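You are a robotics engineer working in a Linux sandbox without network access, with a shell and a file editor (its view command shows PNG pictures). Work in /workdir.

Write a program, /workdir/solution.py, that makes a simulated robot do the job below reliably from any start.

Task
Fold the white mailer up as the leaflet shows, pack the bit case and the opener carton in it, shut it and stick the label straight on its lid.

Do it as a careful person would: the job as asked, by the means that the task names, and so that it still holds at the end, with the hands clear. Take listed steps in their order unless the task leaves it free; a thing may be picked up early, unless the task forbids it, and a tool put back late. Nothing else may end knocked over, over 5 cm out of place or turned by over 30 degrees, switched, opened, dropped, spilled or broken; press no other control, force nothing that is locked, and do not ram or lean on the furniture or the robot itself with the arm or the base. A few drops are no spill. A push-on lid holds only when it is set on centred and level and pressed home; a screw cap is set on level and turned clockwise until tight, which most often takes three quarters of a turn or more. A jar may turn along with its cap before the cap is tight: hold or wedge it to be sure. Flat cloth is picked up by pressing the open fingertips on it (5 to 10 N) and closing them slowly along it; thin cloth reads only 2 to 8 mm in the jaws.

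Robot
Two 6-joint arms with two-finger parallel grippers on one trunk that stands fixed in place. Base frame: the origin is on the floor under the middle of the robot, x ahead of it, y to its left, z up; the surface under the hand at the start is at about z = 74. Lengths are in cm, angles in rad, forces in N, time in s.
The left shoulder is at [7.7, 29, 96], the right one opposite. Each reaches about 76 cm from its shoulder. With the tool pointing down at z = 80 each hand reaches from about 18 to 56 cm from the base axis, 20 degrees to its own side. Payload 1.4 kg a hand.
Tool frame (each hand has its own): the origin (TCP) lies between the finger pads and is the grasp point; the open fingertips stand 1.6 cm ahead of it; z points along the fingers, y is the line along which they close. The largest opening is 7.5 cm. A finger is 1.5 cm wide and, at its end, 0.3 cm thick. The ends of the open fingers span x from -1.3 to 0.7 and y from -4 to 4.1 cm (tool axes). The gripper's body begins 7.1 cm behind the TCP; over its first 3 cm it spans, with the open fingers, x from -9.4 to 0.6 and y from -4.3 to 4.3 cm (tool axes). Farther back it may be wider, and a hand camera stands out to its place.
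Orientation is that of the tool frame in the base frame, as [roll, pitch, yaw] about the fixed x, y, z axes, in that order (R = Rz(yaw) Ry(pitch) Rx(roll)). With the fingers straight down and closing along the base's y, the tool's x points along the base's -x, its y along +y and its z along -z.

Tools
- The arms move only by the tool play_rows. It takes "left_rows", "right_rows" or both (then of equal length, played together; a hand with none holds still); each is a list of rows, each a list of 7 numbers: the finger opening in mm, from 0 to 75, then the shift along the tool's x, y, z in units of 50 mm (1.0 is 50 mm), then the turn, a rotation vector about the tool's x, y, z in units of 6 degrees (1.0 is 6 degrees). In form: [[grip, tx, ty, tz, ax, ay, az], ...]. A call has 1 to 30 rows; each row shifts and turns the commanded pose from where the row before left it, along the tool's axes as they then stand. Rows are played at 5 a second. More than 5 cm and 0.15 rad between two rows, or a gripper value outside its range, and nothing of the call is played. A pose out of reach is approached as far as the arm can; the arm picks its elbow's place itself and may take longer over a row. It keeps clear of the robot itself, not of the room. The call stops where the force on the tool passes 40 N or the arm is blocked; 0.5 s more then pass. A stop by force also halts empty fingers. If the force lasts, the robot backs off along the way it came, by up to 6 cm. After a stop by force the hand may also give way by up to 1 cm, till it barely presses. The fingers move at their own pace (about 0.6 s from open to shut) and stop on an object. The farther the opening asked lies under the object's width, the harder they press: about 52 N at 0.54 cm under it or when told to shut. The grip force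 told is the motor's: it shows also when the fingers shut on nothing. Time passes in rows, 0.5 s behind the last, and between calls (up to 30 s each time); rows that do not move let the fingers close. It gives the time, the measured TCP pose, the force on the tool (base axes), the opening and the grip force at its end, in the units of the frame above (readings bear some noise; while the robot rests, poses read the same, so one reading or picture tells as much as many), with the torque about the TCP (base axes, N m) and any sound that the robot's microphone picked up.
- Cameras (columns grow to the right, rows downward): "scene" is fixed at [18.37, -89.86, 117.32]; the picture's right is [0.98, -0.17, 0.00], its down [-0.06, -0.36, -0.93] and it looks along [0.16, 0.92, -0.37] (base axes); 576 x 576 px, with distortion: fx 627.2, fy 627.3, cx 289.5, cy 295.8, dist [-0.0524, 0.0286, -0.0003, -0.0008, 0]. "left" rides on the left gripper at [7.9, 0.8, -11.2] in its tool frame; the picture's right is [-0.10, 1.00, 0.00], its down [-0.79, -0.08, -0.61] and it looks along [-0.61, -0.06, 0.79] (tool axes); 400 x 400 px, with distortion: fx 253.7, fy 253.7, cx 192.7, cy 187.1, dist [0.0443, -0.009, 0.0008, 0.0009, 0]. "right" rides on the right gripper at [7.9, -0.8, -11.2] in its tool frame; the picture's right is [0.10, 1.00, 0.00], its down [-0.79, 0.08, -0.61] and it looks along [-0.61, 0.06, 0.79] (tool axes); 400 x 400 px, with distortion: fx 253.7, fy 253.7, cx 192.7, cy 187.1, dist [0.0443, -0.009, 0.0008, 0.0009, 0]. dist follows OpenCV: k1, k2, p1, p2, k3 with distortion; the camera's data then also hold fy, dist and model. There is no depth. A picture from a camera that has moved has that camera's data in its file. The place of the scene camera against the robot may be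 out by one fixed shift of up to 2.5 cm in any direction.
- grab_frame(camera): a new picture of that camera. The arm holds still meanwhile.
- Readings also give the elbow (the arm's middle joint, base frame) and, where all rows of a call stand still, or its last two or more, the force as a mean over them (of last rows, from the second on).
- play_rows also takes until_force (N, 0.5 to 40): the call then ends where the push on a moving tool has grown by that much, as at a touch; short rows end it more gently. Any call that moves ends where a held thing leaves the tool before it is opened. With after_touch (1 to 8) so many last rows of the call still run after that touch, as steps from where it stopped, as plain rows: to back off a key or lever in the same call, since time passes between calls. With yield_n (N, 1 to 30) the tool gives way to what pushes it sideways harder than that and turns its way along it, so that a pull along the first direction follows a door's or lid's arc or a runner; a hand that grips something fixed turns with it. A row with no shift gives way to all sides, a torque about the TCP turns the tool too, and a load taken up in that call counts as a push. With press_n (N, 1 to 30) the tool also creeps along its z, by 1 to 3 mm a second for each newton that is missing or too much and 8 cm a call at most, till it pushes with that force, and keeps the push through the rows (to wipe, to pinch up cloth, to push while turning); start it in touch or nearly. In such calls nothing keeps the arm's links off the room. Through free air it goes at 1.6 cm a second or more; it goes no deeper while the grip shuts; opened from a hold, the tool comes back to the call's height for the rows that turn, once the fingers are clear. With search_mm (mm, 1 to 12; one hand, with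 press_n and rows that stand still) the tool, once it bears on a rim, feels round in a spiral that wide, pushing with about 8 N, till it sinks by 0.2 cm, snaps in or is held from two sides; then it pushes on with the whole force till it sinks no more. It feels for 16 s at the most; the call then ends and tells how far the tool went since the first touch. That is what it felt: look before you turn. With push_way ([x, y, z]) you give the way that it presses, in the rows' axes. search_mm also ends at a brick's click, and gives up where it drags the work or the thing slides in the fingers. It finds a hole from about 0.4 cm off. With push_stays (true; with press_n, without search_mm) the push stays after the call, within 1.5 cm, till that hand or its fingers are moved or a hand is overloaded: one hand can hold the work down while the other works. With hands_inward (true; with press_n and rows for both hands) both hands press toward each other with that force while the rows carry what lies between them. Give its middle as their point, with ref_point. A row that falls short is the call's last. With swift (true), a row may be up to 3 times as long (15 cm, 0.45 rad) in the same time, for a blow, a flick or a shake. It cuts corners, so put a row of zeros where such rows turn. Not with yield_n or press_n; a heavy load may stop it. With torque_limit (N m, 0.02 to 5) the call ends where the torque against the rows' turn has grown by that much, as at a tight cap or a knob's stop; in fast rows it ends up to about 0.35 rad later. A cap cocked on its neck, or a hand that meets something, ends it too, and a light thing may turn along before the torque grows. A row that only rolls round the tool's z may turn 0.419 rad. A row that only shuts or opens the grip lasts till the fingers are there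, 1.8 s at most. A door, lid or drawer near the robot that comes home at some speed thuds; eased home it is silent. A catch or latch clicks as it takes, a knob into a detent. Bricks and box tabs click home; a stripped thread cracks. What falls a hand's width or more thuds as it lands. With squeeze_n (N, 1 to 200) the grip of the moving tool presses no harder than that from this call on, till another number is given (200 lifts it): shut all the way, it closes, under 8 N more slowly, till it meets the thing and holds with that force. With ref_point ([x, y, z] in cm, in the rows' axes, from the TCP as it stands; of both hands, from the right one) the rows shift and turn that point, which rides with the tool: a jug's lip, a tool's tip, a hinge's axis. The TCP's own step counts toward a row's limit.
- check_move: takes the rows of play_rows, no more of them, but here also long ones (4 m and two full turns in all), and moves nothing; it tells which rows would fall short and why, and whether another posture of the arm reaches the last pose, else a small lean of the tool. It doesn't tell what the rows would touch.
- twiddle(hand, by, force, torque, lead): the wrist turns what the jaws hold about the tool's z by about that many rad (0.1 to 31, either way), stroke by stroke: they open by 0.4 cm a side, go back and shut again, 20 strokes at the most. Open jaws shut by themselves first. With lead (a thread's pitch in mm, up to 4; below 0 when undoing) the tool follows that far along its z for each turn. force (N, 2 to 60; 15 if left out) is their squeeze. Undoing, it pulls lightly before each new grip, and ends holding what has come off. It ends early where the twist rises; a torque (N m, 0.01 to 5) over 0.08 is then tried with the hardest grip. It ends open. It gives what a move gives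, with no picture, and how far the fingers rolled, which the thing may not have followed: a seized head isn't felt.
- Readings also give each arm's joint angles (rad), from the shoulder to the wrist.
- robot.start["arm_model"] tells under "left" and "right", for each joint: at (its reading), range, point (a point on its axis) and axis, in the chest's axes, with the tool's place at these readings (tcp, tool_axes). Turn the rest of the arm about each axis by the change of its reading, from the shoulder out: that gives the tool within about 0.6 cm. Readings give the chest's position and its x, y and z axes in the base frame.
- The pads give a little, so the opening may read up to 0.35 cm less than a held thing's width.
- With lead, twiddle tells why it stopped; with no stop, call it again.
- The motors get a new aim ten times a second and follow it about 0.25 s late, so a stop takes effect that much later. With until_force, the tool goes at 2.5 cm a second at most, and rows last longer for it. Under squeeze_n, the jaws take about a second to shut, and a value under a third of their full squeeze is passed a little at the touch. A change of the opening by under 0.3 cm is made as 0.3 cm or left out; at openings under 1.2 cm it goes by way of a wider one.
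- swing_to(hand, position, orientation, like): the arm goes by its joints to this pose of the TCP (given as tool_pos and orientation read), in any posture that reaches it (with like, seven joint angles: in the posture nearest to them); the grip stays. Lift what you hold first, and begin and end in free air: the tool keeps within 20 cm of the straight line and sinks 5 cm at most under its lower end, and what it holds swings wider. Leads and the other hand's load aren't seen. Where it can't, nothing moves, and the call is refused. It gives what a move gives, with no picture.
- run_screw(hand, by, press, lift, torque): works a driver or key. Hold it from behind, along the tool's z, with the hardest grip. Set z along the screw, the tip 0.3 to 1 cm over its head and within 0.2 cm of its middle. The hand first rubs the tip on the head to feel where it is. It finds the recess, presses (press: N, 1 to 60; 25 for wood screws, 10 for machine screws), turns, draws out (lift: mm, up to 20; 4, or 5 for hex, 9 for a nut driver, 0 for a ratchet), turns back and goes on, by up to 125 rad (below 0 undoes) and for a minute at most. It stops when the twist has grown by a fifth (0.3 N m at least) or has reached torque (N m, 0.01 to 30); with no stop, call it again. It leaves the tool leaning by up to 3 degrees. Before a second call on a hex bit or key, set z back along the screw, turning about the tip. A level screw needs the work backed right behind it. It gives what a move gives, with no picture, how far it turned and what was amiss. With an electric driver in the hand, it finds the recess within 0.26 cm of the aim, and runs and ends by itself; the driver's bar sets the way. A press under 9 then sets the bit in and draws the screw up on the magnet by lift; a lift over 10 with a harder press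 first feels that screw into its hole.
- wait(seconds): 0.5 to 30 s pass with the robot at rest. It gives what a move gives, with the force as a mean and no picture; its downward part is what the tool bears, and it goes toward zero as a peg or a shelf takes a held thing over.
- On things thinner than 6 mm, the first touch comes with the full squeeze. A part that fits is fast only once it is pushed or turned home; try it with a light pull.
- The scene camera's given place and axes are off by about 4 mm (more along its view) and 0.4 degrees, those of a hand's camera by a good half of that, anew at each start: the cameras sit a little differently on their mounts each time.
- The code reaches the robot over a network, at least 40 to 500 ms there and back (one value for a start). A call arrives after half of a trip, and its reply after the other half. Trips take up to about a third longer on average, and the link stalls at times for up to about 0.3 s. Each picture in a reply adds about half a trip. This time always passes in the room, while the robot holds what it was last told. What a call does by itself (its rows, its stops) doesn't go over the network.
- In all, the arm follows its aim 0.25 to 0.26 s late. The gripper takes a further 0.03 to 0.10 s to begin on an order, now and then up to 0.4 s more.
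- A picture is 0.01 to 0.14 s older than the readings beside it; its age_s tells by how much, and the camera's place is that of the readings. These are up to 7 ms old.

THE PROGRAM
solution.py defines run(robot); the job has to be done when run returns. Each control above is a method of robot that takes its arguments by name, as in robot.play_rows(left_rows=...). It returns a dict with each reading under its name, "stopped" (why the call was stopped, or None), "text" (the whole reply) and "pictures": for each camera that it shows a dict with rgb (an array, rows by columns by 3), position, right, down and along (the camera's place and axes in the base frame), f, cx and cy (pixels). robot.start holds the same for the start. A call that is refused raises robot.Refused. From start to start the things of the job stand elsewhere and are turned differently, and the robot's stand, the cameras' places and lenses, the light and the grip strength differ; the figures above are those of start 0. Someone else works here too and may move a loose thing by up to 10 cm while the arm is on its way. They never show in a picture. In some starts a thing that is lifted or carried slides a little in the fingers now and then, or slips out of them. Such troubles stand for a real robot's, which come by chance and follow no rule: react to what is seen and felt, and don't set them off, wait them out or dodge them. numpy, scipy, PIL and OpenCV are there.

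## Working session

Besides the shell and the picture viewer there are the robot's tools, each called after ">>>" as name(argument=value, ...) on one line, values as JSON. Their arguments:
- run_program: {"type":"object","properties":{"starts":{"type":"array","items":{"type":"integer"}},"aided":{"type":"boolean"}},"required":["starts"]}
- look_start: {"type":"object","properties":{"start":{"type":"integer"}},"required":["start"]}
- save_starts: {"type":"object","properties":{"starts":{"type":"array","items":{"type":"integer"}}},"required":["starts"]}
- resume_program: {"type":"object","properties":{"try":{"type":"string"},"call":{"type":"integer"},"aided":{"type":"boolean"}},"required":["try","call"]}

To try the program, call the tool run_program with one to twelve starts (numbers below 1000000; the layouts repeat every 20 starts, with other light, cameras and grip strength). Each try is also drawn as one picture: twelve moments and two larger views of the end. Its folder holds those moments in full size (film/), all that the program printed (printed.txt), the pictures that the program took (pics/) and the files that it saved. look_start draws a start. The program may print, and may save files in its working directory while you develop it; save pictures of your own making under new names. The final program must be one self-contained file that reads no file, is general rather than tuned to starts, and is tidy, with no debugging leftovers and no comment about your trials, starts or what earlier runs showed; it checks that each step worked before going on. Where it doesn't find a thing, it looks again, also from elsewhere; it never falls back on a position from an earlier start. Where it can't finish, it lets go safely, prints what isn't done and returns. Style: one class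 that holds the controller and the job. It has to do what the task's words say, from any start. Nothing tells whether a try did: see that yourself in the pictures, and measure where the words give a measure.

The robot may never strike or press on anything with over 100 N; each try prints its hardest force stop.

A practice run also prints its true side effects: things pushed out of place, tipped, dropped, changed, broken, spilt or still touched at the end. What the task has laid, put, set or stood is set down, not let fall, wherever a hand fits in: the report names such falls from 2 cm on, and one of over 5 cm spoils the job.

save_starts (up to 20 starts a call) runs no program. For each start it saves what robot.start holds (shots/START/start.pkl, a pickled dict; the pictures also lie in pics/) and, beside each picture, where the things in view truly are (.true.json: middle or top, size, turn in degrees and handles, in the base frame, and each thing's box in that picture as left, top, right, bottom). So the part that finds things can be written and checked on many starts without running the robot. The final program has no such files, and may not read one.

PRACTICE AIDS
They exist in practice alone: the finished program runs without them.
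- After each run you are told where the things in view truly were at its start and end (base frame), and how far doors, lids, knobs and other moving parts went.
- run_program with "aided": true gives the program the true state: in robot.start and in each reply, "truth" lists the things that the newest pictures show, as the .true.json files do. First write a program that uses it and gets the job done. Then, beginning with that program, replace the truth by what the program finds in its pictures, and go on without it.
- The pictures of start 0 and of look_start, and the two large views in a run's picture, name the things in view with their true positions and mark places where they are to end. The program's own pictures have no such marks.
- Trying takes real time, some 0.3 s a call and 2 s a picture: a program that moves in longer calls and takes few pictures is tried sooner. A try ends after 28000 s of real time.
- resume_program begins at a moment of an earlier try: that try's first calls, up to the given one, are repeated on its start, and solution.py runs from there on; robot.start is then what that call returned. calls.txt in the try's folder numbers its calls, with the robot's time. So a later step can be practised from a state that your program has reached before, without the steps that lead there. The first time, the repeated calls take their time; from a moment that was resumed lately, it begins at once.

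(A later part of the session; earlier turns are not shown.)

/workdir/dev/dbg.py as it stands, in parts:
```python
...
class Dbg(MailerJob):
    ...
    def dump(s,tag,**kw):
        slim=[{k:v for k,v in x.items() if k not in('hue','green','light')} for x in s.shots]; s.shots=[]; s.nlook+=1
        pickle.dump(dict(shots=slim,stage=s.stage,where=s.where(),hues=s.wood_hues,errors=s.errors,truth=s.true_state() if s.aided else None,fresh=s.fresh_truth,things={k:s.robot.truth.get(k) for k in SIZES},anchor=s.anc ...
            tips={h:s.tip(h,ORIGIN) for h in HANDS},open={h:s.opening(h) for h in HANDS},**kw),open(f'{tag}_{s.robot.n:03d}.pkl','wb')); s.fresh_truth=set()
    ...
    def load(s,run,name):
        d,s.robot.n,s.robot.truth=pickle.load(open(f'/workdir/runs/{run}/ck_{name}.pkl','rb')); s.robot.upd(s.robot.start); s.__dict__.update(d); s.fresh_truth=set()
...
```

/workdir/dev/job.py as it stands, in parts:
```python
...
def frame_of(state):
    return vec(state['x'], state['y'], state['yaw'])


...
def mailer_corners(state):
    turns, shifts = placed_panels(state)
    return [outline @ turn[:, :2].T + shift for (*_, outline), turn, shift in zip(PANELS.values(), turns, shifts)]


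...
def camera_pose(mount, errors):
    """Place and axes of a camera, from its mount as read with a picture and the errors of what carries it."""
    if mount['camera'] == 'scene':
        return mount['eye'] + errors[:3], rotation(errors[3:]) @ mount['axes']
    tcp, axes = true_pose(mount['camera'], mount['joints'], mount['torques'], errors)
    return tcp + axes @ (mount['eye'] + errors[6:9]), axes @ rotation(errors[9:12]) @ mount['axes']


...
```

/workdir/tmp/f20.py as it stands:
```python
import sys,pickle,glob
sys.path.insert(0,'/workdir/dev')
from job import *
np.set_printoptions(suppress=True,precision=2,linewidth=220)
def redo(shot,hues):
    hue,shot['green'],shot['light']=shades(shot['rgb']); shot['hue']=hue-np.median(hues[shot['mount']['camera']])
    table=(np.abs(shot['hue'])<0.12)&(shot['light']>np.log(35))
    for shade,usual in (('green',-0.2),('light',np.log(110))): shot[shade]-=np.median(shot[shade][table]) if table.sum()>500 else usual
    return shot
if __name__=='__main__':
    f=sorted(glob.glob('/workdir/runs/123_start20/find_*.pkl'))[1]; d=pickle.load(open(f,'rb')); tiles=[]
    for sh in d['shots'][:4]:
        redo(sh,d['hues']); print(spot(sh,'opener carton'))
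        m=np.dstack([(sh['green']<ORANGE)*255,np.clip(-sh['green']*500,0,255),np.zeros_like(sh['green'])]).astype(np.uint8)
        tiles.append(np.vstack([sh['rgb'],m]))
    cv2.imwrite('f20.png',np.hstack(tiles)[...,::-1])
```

```bash
cd /workdir && sed -n '148,$p' src/2_vision.py; cat tmp/votes.py tmp/redo_look.py | head -60; W=200 ./lg.sh 130 114 wings shut | grep -B3 -A12 FAIL
```

```text
# ---------------------------------------------------------------- fitting the mailer's edges to pictures
# A state gives the box frame ('x', 'y', 'yaw') and the angle of each panel that is folded.

def borders(outline):
    """Start, direction, length and outward normal of each side of a clockwise outline."""
    sides = np.roll(outline, -1, 0) - outline
    lengths = np.linalg.norm(sides, axis=1)
    directions = sides / lengths[:, None]
    return outline, directions, lengths, directions[:, ::-1] * (-1, 1)


def inside(outline, points):
    starts, _, _, normals = borders(outline)
    return (points @ normals.T <= (starts * normals).sum(1)).all(1)


def rim_samples():
    """Points along the panels' borders in the flat blank: place, outward normal, panel, cut edge or crease."""
    rows = []
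    for index, (*_, outline) in enumerate(PANELS.values()):
        for start, direction, length, normal in zip(*borders(outline)):
            count = int(length / 0.55) if length > 1 else 0
            rows += [(*(start + direction * length * (i + 0.5) / count), *normal, index) for i in range(count)]
    rows = np.array([row for row in rows if row[0] > -11.5 or abs(row[1]) > 1.4])
    beyond = rows[:, :2] + 0.1 * rows[:, 2:4]
    cut = ~np.any([inside(outline, beyond) for *_, outline in PANELS.values()], axis=0)
    return (np.c_[rows[:, :2], np.full(len(rows), CARD / 2)], np.c_[rows[:, 2:4], np.zeros(len(rows))],
            rows[:, 4].astype(int), cut)


RIM_POINTS, RIM_NORMALS, RIM_PANEL, RIM_CUT = rim_samples()


def frame_of(state):
    return vec(state['x'], state['y'], state['yaw'])


def placed_panels(state):
    """Turns and shifts from the flat blank to the base frame, in the order of PANELS."""
    turn, poses = rot_z(state['yaw']), panel_poses(state).values()
    return np.array([turn @ pose[0] for pose in poses]), to_base(frame_of(state), [pose[1] for pose in poses])


def first_card(placed, eye, points):
    """How far along the line from the eye to each point the first panel is met (1 at the point)."""
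    nearest = np.full(len(points), np.inf)
    for (*_, outline), turn, shift in zip(PANELS.values(), *placed):
        start, rays = (eye - shift) @ turn, (points - eye) @ turn
        part = (CARD / 2 - start[2]) / np.where(np.abs(rays[:, 2]) < 1e-9, 1e-9, rays[:, 2])
        met = (part > 0) & inside(outline, start[:2] + part[:, None] * rays[:, :2])
        nearest = np.where(met, np.minimum(nearest, part), nearest)
    return nearest


def visible_rim(state, shot):
    """The rim samples where the shot should show card ending: points, outward normals and panels."""
    placed = turns, shifts = placed_panels(state)
    turn = turns[RIM_PANEL]
    middles = np.einsum('nij,nj->ni', turn, RIM_POINTS) + shifts[RIM_PANEL]
    normals = np.einsum('nij,nj->ni', turn, RIM_NORMALS)
    sights = shot['eye'] - middles
    distances = np.linalg.norm(sights, axis=1)
    sights /= distances[:, None]
    facing = (turn[:, :, 2] * sights).sum(1)
    points = middles + turn[:, :, 2] * np.sign(facing)[:, None] * CARD / 2
    across = normals - sights * (normals * sights).sum(1)[:, None]
    across /= np.linalg.norm(across, axis=1)[:, None]
    unhidden = first_card(placed, shot['eye'], points - 0.1 * across) > 1 - 0.15 / distances
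    outermost = np.isinf(first_card(placed, shot['eye'], points + 0.4 * across))
    edge_shows = RIM_CUT & ((normals * sights).sum(1) * CARD * shot['f'] / distances > 0.8)
    keep = unhidden & (outermost | edge_shows) & (np.abs(facing) > 0.12)
    return points[keep], normals[keep], np.cross(turn[:, :, 2], normals)[keep], RIM_PANEL[keep]


def image_normals(shot, points, normals, tangents):
    """Pixels of the points, and the unit vectors that lead straight out over the edge in the picture."""
    pixels = project(shot, points)
    along = project(shot, points + 0.05 * tangents) - pixels
    out = along[:, ::-1] * (1, -1) / np.maximum(np.linalg.norm(along, axis=1), 1e-9)[:, None]
    return pixels, out * np.sign(((project(shot, points + 0.05 * normals) - pixels) * out).sum(1))[:, None]


def find_edges(shot, pixels, out, reach):
    """How far out from each pixel card ends, within reach; NaN where no such edge is seen."""
    offsets = np.arange(-reach - 2, reach + 2.1, 0.25)
    along = out[:, ::-1] * (1, -1)
    lines = pixels[:, None, None] + offsets[:, None, None] * out[:, None, None] \
        + vec(-1, 0, 1)[:, None] * along[:, None, None]
    hue, light = sample(shot['hue'], lines).mean(2), sample(shot['light'], lines).mean(2)
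    drop = hue[:, 4:-12] - hue[:, 12:-4] + 0.5 * np.abs(light[:, 4:-12] - light[:, 12:-4])
    card = (hue[:, :-16] > 0.15) & (light[:, :-16] > -0.7)
    ends = (hue[:, :-16] - np.minimum(hue[:, 12:-4], hue[:, 16:]) > 0.1) & (light[:, 16:] > -1.2)
    peaks = (drop >= np.roll(drop, 1, 1)) & (drop > np.roll(drop, -1, 1)) & (drop > 0.1)
    peaks[:, [0, -1]] = False
    merit = np.where(card & ends & peaks, np.minimum(drop, 0.3) * (1 - 0.5 * np.abs(offsets[8:-8]) / reach), 0)
    return np.where(merit.max(1) > 0, offsets[8:-8][merit.argmax(1)], np.nan)


def levers(state, names, points, panels):
    """How each point moves per unit of each named value of the state."""
    turns, shifts = placed_panels(state)
    order = list(PANELS)
    moves = []
    for name in names:
        if name in ('x', 'y'):
            moves.append(np.tile(EX if name == 'x' else EY, (len(points), 1)))
        elif name == 'yaw':
            moves.append(np.radians(np.cross(EZ, points - to_base(frame_of(state), ORIGIN))))
        else:
            index, (_, point, direction, _) = order.index(name), PANELS[name]
            carried = np.isin(panels, [order.index(panel) for panel in borne_by(name)])
            crease = turns[index] @ point + shifts[index]
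            moves.append(np.radians(np.cross(turns[index] @ direction, points - crease)) * carried[:, None])
    return np.reshape(moves, (len(names), len(points), 3))


def borne_by(name):
    return [name] + [panel for child in PANELS if PANELS[child][0] == name for panel in borne_by(child)]


def fit_edges(shots, state, prior, spreads, camera_spread, reaches):
    """Adjust the values named in spreads, and the shots' cameras, till the mailer's rim lies on the edges seen.

    Returns the state, its covariance (the named values, then shift and turn of each camera)
    and, for each sample that found an edge, how many pixels it is left off by.
    """
    state, names = dict(state), list(spreads)
    sigma = np.r_[[spreads[name] for name in names], np.tile(np.repeat(camera_spread, 3), len(shots))]
    moved = np.r_[[state[name] - prior[name] for name in names], np.zeros(6 * len(shots))]
    for reach in reaches:
        slopes, misses = [], []
        for number, shot in enumerate(shots):
            points, normals, tangents, panels = visible_rim(state, shot)
            pixels, out = image_normals(shot, points, normals, tangents)
            miss = find_edges(shot, pixels, out, reach)
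            found = np.isfinite(miss)
            points, pixels, out = points[found], pixels[found], out[found]
            gradient = np.stack([((project(shot, points + 0.01 * axis) - pixels) * out).sum(1) / 0.01
                                 for axis in np.eye(3)], 1)
            block, first = np.zeros((len(points), len(sigma))), len(names) + 6 * number
            block[:, :len(names)] = (levers(state, names, points, panels[found]) * gradient).sum(2).T
            block[:, first:first + 6] = np.c_[-gradient, np.cross(gradient, points - shot['eye'])]
            slopes.append(block)
            misses.append(miss[found])
        slopes, misses, step = np.vstack(slopes), np.concatenate(misses), np.zeros(len(sigma))
        for _ in range(5):
            weights = 1 / (1 + ((misses - slopes @ step) / max(0.6, reach / 4)) ** 2)
            normal = slopes.T @ (slopes * weights[:, None]) + np.diag(sigma ** -2)
            step = np.linalg.solve(normal, slopes.T @ (weights * misses) - moved / sigma ** 2)
        moved += step
        for name, change in zip(names, step):
            state[name] += change
        for shot, change in zip(shots, step[len(names):].reshape(-1, 6)):
            shot['eye'], shot['axes'] = shot['eye'] + change[:3], rotation(change[3:]) @ shot['axes']
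    return state, np.linalg.inv(normal), misses - slopes @ step


def flat_state(frame):
    return dict(dict.fromkeys(PANELS, 0.0), x=frame[0], y=frame[1], yaw=frame[2])


def mailer_corners(state):
    turns, shifts = placed_panels(state)
    return [outline @ turn[:, :2].T + shift for (*_, outline), turn, shift in zip(PANELS.values(), turns, shifts)]


def table_votes(shot):
    """A small picture that is +1 where card hides the table and -1 where wood is seen."""
    rows, columns = np.indices(shot['hue'].shape)
    rays = np.stack([columns - shot['cx'], rows - shot['cy'], np.full(rows.shape, shot['f'])], -1) @ shot['axes'].T
    ground = shot['eye'] + rays * (TABLE - shot['eye'][2]) / np.minimum(rays[..., 2:], -1e-3)
    table = (ground[..., 0] > shot['table front']) & (ground[..., 0] < 57) & (np.abs(ground[..., 1]) < 48)
    card = table & (shot['hue'] > 0.15) & (shot['light'] > -0.7)
    wood = (np.abs(shot['hue'] + 0.06) < 0.16) & (shot['light'] > -1)
    return cv2.resize(card.astype(np.float32) - wood, None, fx=0.25, fy=0.25, interpolation=cv2.INTER_AREA)


def match_outline(shots, prior, spreads, doubts):
    """The state in which the mailer covers most card and least wood, and how much of what it covers is wood.

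    A close view has many pixels and deep shade, and so counts less.
    """
    corners = np.vstack(mailer_corners(prior))
    depths = [((corners - shot['eye']) @ shot['axes'][:, 2]).min() for shot in shots]
    views = [(shot, table_votes(shot) * min(depth / 22, 1) ** 3) for shot, depth in zip(shots, depths) if depth > 5]
    cuts = np.cumsum([len(outline) for *_, outline in PANELS.values()])[:-1]

    def covered(state):
        points, found = np.vstack(mailer_corners(state)), []
        for shot, votes in views:
            mask = np.zeros(votes.shape, np.uint8)
            for outline in np.split((4 * project(shot, points) - 6).astype(np.int32), cuts):
                cv2.fillConvexPoly(mask, outline, 1, shift=4)
            found.append(votes[mask > 0])
        return np.concatenate(found)

    def merit(state):
        return covered(state).sum() - 8 * sum(np.log1p(((state[name] - prior[name]) / spread) ** 2)
                                              for name, spread in spreads.items())

    def best_of(state, choices):
        others = [dict(state, **dict(zip(choices, values))) for values in itertools.product(*choices.values())]
        return max([state] + others, key=merit)

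    def settled(state):
        for scale in (2, 1, 1, 0.5, 0.5, 0.25, 0.25):
            if scale >= 1:
                state = best_of(state, doubts)
            for name, spread in spreads.items():
                state = best_of(state, {name: state[name] + scale * spread * vec(-2, -1, 1, 2)})
        return state

    shifts = np.arange(-9, 10, 3)
    far = best_of(prior, {'x': prior['x'] + shifts, 'y': prior['y'] + shifts, 'yaw': prior['yaw'] + vec(-15, 0, 15)})
    best = settled(prior) if far is prior else max(settled(prior), settled(far), key=merit)
    return best, (covered(best) < 0).mean()


def fit_mailer(shots, prior, doubts):
    """The state that the shots show, or None if they are unclear. Doubts lists far angles that folds may have."""
    def loose(name):
        side = {'front': LEFT, 'back': RIGHT}.get(name, name.split()[0])
        locked = prior['lid'] > 82 or (prior.get(f'{side} inner', 0) > 90 and 'wing' not in name)
        return name in doubts or (prior[name] and not locked)

    spreads = {'x': 1, 'y': 1, 'yaw': 2.5, **{name: 6 for name in PANELS if loose(name)}}
    rough, wood = match_outline(shots, prior, spreads, doubts)
    prior = {name: rough[name] if name in ('x', 'y', 'yaw') or abs(rough[name] - value) > 15 else value
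             for name, value in prior.items()}
    state, _, misses = fit_edges(shots, rough, prior, spreads, (0.15, 0.005), (8, 5, 3, 2))
    return state if wood < 0.2 and (np.abs(misses) < 0.7).sum() > max(40, 0.55 * len(misses)) else None


def locate_camera(shot, guess):
    """The camera's place and axes in the flat blank's frame, and their covariance; None if the fit is poor."""
    frame, _ = match_blank([shot], guess, 12, 12)
    shot = dict(shot, eye=to_frame(frame, shot['eye']) + TABLE * EZ, axes=rot_z(-frame[2]) @ shot['axes'])
    state = flat_state(ORIGIN)
    _, covariance, misses = fit_edges([shot], state, state, {}, (3, 0.15), (12, 8, 5, 3, 2, 2))
    if (np.abs(misses) < 0.7).sum() < max(40, 0.7 * len(misses)):
        return None
    return shot['eye'] - TABLE * EZ, shot['axes'], covariance


# ---------------------------------------------------------------- calibration

SCENE_SPREAD = np.r_[[1.5] * 3, [0.01] * 3]
POSE_SCATTER = np.diag(np.r_[[0.07] * 3, [0.003] * 3] ** 2)


def camera_pose(mount, errors):
    """Place and axes of a camera, from its mount as read with a picture and the errors of what carries it."""
    if mount['camera'] == 'scene':
        return mount['eye'] + errors[:3], rotation(errors[3:]) @ mount['axes']
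    tcp, axes = true_pose(mount['camera'], mount['joints'], mount['torques'], errors)
    return tcp + axes @ (mount['eye'] + errors[6:9]), axes @ rotation(errors[9:12]) @ mount['axes']


def calibrate(sightings, errors, frames):
    """The errors of the arms and cameras, and the blank's frames, that best explain the sightings.

    A sighting is (mount, index of the frame, result of locate_camera). Also returns each one's misfit.
    """
    spreads = {LEFT: ERROR_SPREAD, RIGHT: ERROR_SPREAD, 'scene': SCENE_SPREAD}
    sigma = np.concatenate(list(spreads.values()))
    cuts = np.cumsum([len(spread) for spread in spreads.values()])
    whiteners = [np.linalg.inv(np.linalg.cholesky(seen[2] + POSE_SCATTER)) for *_, seen in sightings]

    def unpack(x):
        return dict(zip(spreads, np.split(x[:cuts[-1]] * sigma, cuts))), x[cuts[-1]:].reshape(-1, 3)

    def misfits(x):
        errors, frames = unpack(x)
        rows = []
        for (mount, index, seen), whitener in zip(sightings, whiteners):
            eye, axes = camera_pose(mount, errors[mount['camera']])
            turn = rotation_vector(rot_z(-frames[index][2]) @ axes @ seen[1].T)
            rows.append(whitener @ np.r_[to_frame(frames[index], eye) - seen[0], turn])
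        return np.array(rows)

    x = np.r_[np.concatenate([errors[camera] for camera in spreads]) / sigma, np.ravel(frames)]
    pull = np.diag(np.r_[np.ones(cuts[-1]), np.full(3 * len(frames), 1e-3)])
    centre = np.r_[np.zeros(cuts[-1]), np.ravel(frames)]
    for _ in range(3):
        start, base = x, misfits(x)
        slopes = np.stack([(misfits(x + 1e-3 * unit) - base) / 1e-3 for unit in np.eye(len(x))], -1)
        weights = np.ones(len(base))
        for _ in range(10):
            weighted = (slopes * weights[:, None, None]).reshape(-1, len(x)).T
            x = start - np.linalg.solve(weighted @ slopes.reshape(-1, len(x)) + pull,
                                        weighted @ base.ravel() + pull @ (start - centre))
            misfit = np.linalg.norm(base + slopes @ (x - start), axis=1)
            weights = 1 / (1 + (misfit / 5) ** 2) ** 2
    return *unpack(x), misfit


from ov import *
D=pickle.load(open(sys.argv[1],'rb')); T=dict(D['prior'],**D['truth']); shots=shots_of(D)
ims=[]
for s in shots:
    v=cv2.resize(table_votes(s),(640,640),interpolation=cv2.INTER_NEAREST); k=640/s['rgb'].shape[0]
    im=cv2.resize(s['rgb'],(640,640)).astype(float); im[...,2]+=80*np.maximum(v,0); im[...,0]+=80*np.maximum(-v,0); im=np.clip(im,0,255).astype(np.uint8)
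    for c in mailer_corners(T): cv2.polylines(im,[(project(s,c)*k).astype(np.int32)],True,(0,255,0),1)
    ims.append(im); print(s['mount']['camera'],((np.vstack(mailer_corners(T))-s['eye'])@s['axes'][:,2]).min())
Image.fromarray(np.hstack(ims)).save('ov.png'); print({k:round(v,1) for k,v in D['prior'].items()})
from f20 import *
import time
np.set_printoptions(precision=1)
def shots_of(D):
    shots=[redo(dict(s),D['hues']) for s in D['shots'][-3:]]
    for s in shots:
        c=s['mount']['camera']; s['eye'],s['axes']=camera_pose(s['mount'],D['errors'][c])
        if c in HANDS:
            tips = TIP + np.outer((-0.5, 0.5), D['open'][c] * EY)
            first, last = np.sort(project({**s, **s['mount']}, tips)[:, 0]).astype(int)
            s['light'][262:] = s['light'][140:, :first + 8] = s['light'][140:, last - 8:] = -5
    return shots
if __name__=='__main__':
  n=0
  for f in sys.argv[1:]:
    D=pickle.load(open(f,'rb')); T=D['truth']
    if not T: continue
    st=fit_mailer(shots_of(D),dict(D['prior']),D['doubts'] or {}); n+=1
    old=frame_of(D['result'])-frame_of(T); new=frame_of(st)-frame_of(T) if st else vec(9,9,9)
    diff={k:(round(st[k]),round(D['result'][k]),round(T[k])) for k in PANELS if st and k in T and abs(st[k]-D['result'][k])>5}
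    if diff or (np.abs(new-old)>(.2,.2,1)).any(): print(f[-24:],D['where'],'old',old,'new',new,diff,flush=True)
  print(n,'looks')
399 [604] crease_wings:1708 L[7.3 8.8 11.9] e[0 -0.1 0.1] F[0 1 -2] o3.0 R[7.4 -8.8 12.1] e[0.2 0.1 0.3] F[1 0 2] o3.0 | lid -23 b[-0.2 -0.1  1.2  1 ] o[ 0  -0.5  3.1 0 ] box[-0.3  0.3  1.1]
400 [606] crease_wings:1709 L[2 14.5 15 ] e[0 0 0.1] F[-4 -2 0] o3.0 R[2.2 -14.6 14.9] e[0.1 -0.1 0 ] F[-3 0 1] o3.0 
409 LOOK fold_wings:1748 [39.2 9.1 6.8] w0.07 12/18 w0.07 10/15 w0.07 12/19 off-0.3 ERR [0.4 -0.3 -1.2] Rwing-5
!!!! FAIL fold the wings the mailer is not seen clearly ['fold_wings:1748']
411 [610] back_out:1045 L[2.1 14.5 15.1] e[0.1 0 0.1] F[-3 -1 0] o3.0 
412 [611] back_out:1047 L[2.1 14.5 15 ] e[0 -0.1 0 ] F[1 2 2] o5.5 
413 [612] back_out:1050 L[-2.4 19.1 18 ] e[0 0.1 -0.1] F[1 -1 -2] o5.5 
414 [613] back_out:1045 R[2.2 -14.6 14.9] F[-1 -1 1] o3.0 
415 [614] back_out:1047 R[2.2 -14.6 15 ] F[-2 -2 1] o5.5 
416 [616] back_out:1050 R[-2.1 -19 18.1] e[0.2 0 0 ] F[3 0 -2] o5.5 
417 [618] review:1936 L[-1 20.8 15 ] e[0 -0.2 0 ] F[-4 0 -1] o7.5 R[-1 -20.9 15.1] e[0 0.1 0.1] F[-5 -2 -1] o7.5 
420 LOOK review:1937 [38.8 9.3 8.2] Lwing65 w0.09 208/269 off-0.5 ERR [0 0 0.2] Rwing-6
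421 [621] stand_box:1637 L[-1 20.9 15 ] e[0 -0.1 0 ] F[4 0 1] o7.5 R[-1 -21 15] F[-4 -1 -1] o7.5 | box[ 0   0  -0.2]
424 LOOK stand_box:1639 [38.8 9.4 8.4] Rwing58 w0.09 209/271 off-0.6 ERR [0 0 0.4] Rwing-9
425 [624] swing_lid:1723 L[7.7 12.3 10.9] e[0 0.3 0 ] F[-1 -1 1] o5.5 R[7.7 -12.1 10.8] e[-0.1 -0.1 -0.1] F[-6 1 1] o5.5 
426 [626] swing_lid:1724 L[7.8 6.8 10.7] e[-0.1 0.2 -0.1] F[4 3 -2] o5.5 R[7.6 -6.7 10.9] e[-0.3 0 0.1] F[-1 -2 2] o5.5 | lid -30 Lwing 115 Rwing 116
```

```bash
cd /workdir/tmp && cat ov.py | head -30; python3 ov.py ../runs/130_start105/look_206.pkl
```

```text
from redo_look import *
from PIL import Image
def overlay(f,prior=None,out='ov.png'):
    D=pickle.load(open(f,'rb')); T=D['truth']; shots=shots_of(D)
    st=fit_mailer(shots_of(D),prior(D) if prior else dict(D['prior']),D['doubts'] or {})
    rough=match_outline(shots,prior(D) if prior else dict(D['prior']),{'x':1,'y':1,'yaw':2.5,'lid':6,'left wing':6},{})[0]
    print({k:round(v,1) for k,v in st.items() if abs(v-T.get(k,v))>.1 and k in('x','y','yaw','lid','tuck','left wing','right wing','back')},{k:round(rough[k],1) for k in('x','y','yaw','lid','left wing')},{k:round(T[k],1) for k in('x','y','yaw','lid','left wing','right wing')})
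    ims=[]
    for s in shots:
        im=cv2.resize(s['rgb'],(640,640)); k=640/s['rgb'].shape[0]
        for state,col in((dict(D['prior'],**T),(0,255,0)),(st,(255,0,0))):
            for c in mailer_corners(state): cv2.polylines(im,[(project(s,c)*k).astype(np.int32)],True,col,1)
        ims.append(im)
    Image.fromarray(np.hstack(ims)).save(out)
def p85(D):
    prior=dict(D['prior']); prior['lid']+=prior['back']-85; prior['back']=85; return prior
if __name__=='__main__': overlay(sys.argv[1],p85)
{'back': np.float64(90.1), 'lid': np.float64(-36.4), 'left wing': np.float64(14.6), 'y': np.float64(0.4), 'yaw': np.float64(8.0)} {'x': np.float64(41.3), 'y': np.float64(-0.7), 'yaw': np.float64(9.8), 'lid': np.float64(-28.7), 'left wing': np.float64(11.9)} {'x': np.float64(40.7), 'y': np.float64(3.3), 'yaw': np.float64(9.2), 'lid': -25.1, 'left wing': 11.5, 'right wing': 0.0}
```

View /workdir/tmp/ov.png

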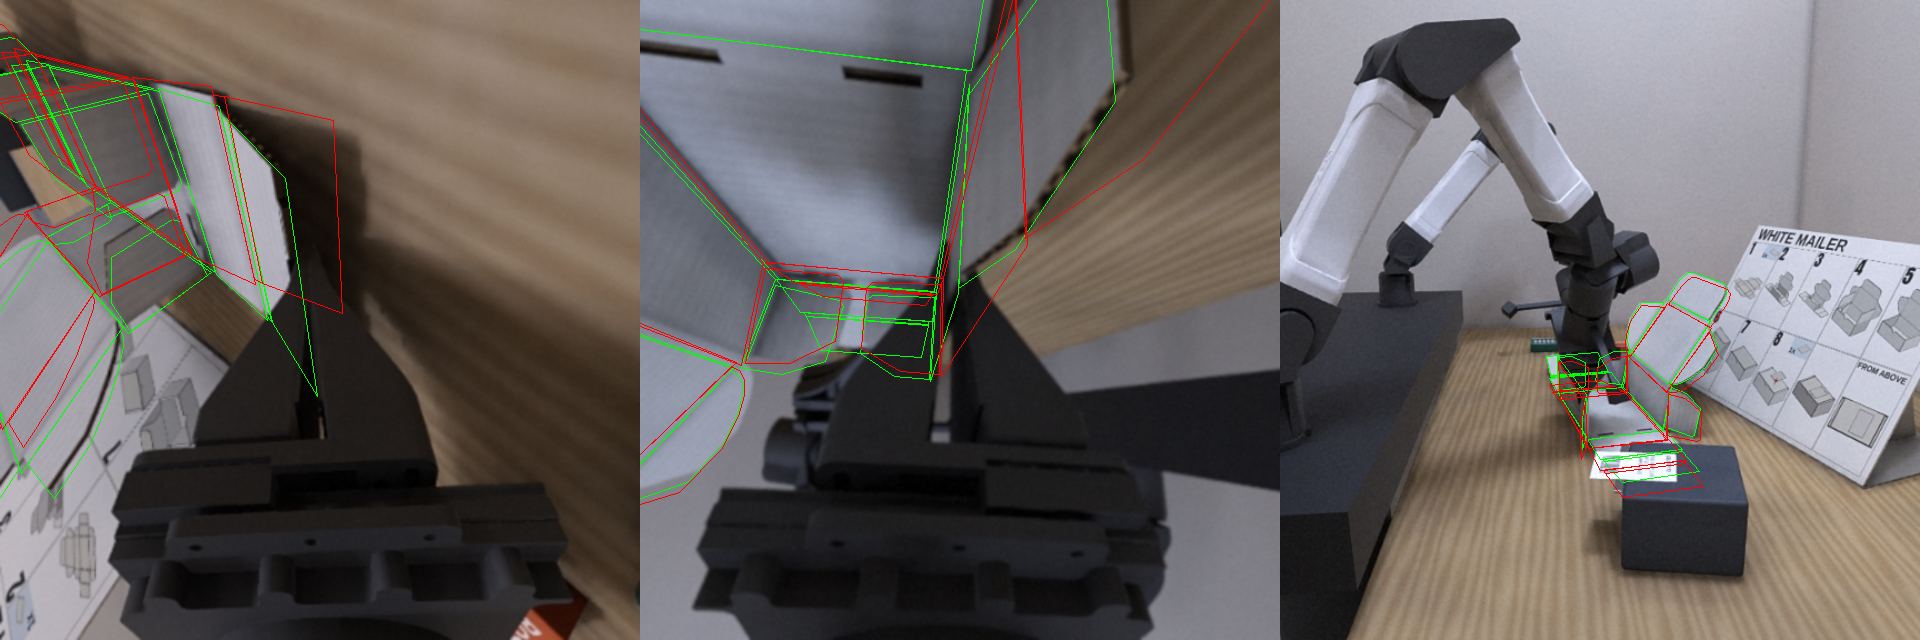

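```bash
cd /workdir/tmp && cat > lk1.py <<'E'
from redo_look import *
import glob,collections,re
rows=collections.defaultdict(list)
for f in sorted(glob.glob('/workdir/runs/12[678]_*/look_*.pkl')+glob.glob('/workdir/runs/130_*/look_*.pkl')):
    D=pickle.load(open(f,'rb')); T=D['truth']
    if not T: continue
    c=np.vstack(mailer_corners(D['prior'])); S=D['shots'][-3:]
    for s in S: s['eye'],s['axes']=camera_pose(s['mount'],D['errors'][s['mount']['camera']])
    n=sum(((c-s['eye'])@s['axes'][:,2]).min()>5 for s in S)
    rows[(D['stage'],D['where'].split(':')[0],n)].append((f,np.abs(frame_of(D['prior'])-frame_of(T)),np.abs(frame_of(D['result'])-frame_of(T))))
for k,v in rows.items():
    p=np.array([x[1] for x in v]); r=np.array([x[2] for x in v]); print(k,len(v),'prior med',np.median(p,0),'max',p.max(0),'result med',np.median(r,0),'max',r.max(0))
pickle.dump(dict(rows),open('lk1.pkl','wb'))
E
python3 lk1.py; cd ..; grep -h "LOOK fold_wings" runs/12[678]*/log.txt runs/130*/log.txt | grep -o " [0-9]*/[0-9]*" | tr '\n' ' '; echo; grep -h "LOOK raise_flap" runs/12[8]*/log.txt runs/130*/log.txt | grep -o " [0-9]*/[0-9]*" | tr '\n' ' '
```

```text
('back', 'lift_wing', np.int64(3)) 37 prior med [0. 0. 0.] max [0.1 0.1 0.5] result med [0.1 0.  0. ] max [0.1 0.1 0.4]
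('back', 'drag_blank', np.int64(2)) 78 prior med [0.7 1.1 1.2] max [1.7 2.2 3.4] result med [0.1 0.1 0.2] max [0.4 0.3 0.6]
('back', 'fold_back_wall', np.int64(2)) 47 prior med [0.2 0.2 0.5] max [0.7 0.5 1.5] result med [0.1 0.1 0.2] max [0.2 0.3 0.5]
('front', 'raise_front_wall', np.int64(2)) 35 prior med [0.4 0.8 0.4] max [1.6 1.5 1.1] result med [0.1 0.  0.2] max [0.2 0.2 0.6]
('left', 'fold_side', np.int64(2)) 110 prior med [0.2 0.2 0.6] max [1.2 1.1 2.4] result med [0.1 0.1 0.1] max [0.3 0.3 0.7]
('left', 'raise_flap', np.int64(2)) 37 prior med [0.2 0.3 1. ] max [0.6 0.8 1.5] result med [0.1 0.1 0.3] max [0.4 5.2 0.9]
('right', 'fold_side', np.int64(3)) 105 prior med [0.2 0.1 0.4] max [1.  0.6 3.3] result med [0.1 0.1 0.2] max [0.4 0.5 0.7]
('right', 'raise_flap', np.int64(3)) 34 prior med [0.1 0.3 0.4] max [0.7 0.6 0.9] result med [0.1 0.3 0.2] max [0.2 1.2 0.8]
('tuck', 'crease_tuck', np.int64(3)) 70 prior med [0.1 0.2 0.5] max [1.6 0.5 1.1] result med [0.2 0.1 0.3] max [1.9 0.5 1.2]
('case', 'stand_box', np.int64(3)) 36 prior med [0.1 0.2 0.3] max [0.6 0.5 1.1] result med [0.1 0.1 0.2] max [0.2 0.4 0.8]
('carton', 'stand_box', np.int64(3)) 36 prior med [0.1 0.1 0.2] max [0.2 0.5 1.3] result med [0.1 0.2 0.2] max [0.3 0.4 0.9]
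('wings', 'stand_box', np.int64(3)) 38 prior med [0.1 0.2 0.2] max [3.2 0.4 0.9] result med [0.1 0.1 0.2] max [0.3 0.4 0.6]
('wings', 'fold_wings', np.int64(3)) 34 prior med [0.4 0.2 2.5] max [0.8 0.6 4.3] result med [0.1 0.1 0.3] max [0.5 0.9 1.7]
('wings', 'swing_lid', np.int64(3)) 42 prior med [0.4 0.8 1.5] max [2.5 1.8 5.3] result med [0.1 0.1 0.2] max [0.3 0.3 1. ]
('shut', 'shut', np.int64(3)) 40 prior med [0.2 0.1 1.1] max [0.5 0.3 2.9] result med [0.1 0.1 0.2] max [0.2 0.4 0.6]
('label', 'lay_label', np.int64(3)) 33 prior med [0.1 0.1 0.2] max [0.2 0.4 0.6] result med [0.1 0.1 0.2] max [0.2 0.2 0.5]
('label', 'stick_label', np.int64(3)) 26 prior med [0.1 0.1 0.3] max [0.3 3.6 7.7] result med [0.1 0.1 0.2] max [0.3 0.3 0.7]
('right', 'review', np.int64(3)) 5 prior med [0.2 1.3 1.1] max [ 9.5  6.7 56. ] result med [0.2 0.2 0.1] max [ 7.8  7.9 23.8]
('back', 'review', np.int64(3)) 5 prior med [ 4.8 21.3 27.1] max [11.9 21.8 28.3] result med [ 4.8 21.6 27.2] max [ 4.8 21.8 28.3]
('carton', 'review', np.int64(3)) 2 prior med [0.1 0.1 0.3] max [0.1 0.2 0.3] result med [0.1 0.2 0.2] max [0.1 0.2 0.3]
('tuck', 'review', np.int64(3)) 2 prior med [0.2 0.4 1.8] max [0.3 0.9 3. ] result med [0.1 0.  0.1] max [0.1 0.1 0.1]
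('wings', 'review', np.int64(3)) 4 prior med [0.1 0.1 0.4] max [0.4 0.3 1.1] result med [0.  0.1 0.2] max [0.2 0.1 0.4]
('wings', 'centre_carton', np.int64(3)) 3 prior med [0.7 0.1 1. ] max [0.8 0.2 1.2] result med [0.  0.1 0.1] max [0.1 0.1 0.4]
('shut', 'review', np.int64(3)) 5 prior med [0.1 0.1 0.1] max [0.1 0.1 0.1] result med [0.2 0.  0.1] max [0.2 0.2 0.2]
('wings', 'load', np.int64(3)) 1 prior med [0.  0.  0.4] max [0.  0.  0.4] result med [0.1 0.2 0.3] max [0.1 0.2 0.3]
('case', 'review', np.int64(3)) 2 prior med [0.1 0.1 0.2] max [0.1 0.2 0.3] result med [0.1 0.2 0.2] max [0.2 0.3 0.2]
('left', 'review', np.int64(3)) 5 prior med [0.4 0.7 0.9] max [1.5 5.2 5.4] result med [0.  0.1 0.2] max [0.1 0.3 0.5]
('rub', 'rub_label', np.int64(3)) 24 prior med [0.1 0.1 0.2] max [0.3 0.6 0.5] result med [0.1 0.1 0.2] max [0.2 0.6 0.5]
 223/272  148/214  193/247  176/231  192/259  169/228  138/209  147/223  160/211  211/259  146/197  147/202  147/204  170/227  161/219  135/196  127/155  129/209  130/180  123/184  170/229  179/231  163/225  126/174  110/177  176/211  146/189  181/237  143/198  146/173  131/188  12/18  10/15  12/19  173/223  136/179 
 167/182  78/93  178/206  73/79  246/276  99/124  220/257  214/237  172/198  80/103  156/180  115/136  242/270  151/158  177/205  117/146  211/224  72/85  188/213  55/64  262/320  132/156  201/222  201/229  214/282  119/131  46/58  40/62  49/71  80/113  53/61  245/269  127/141  202/232  45/50  232/263  68/75  199/225  159/178  196/227  102/122  230/252  139/168  188/209  73/86  175/201  124/142  195/218  225/241  205/241  46/49 
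```

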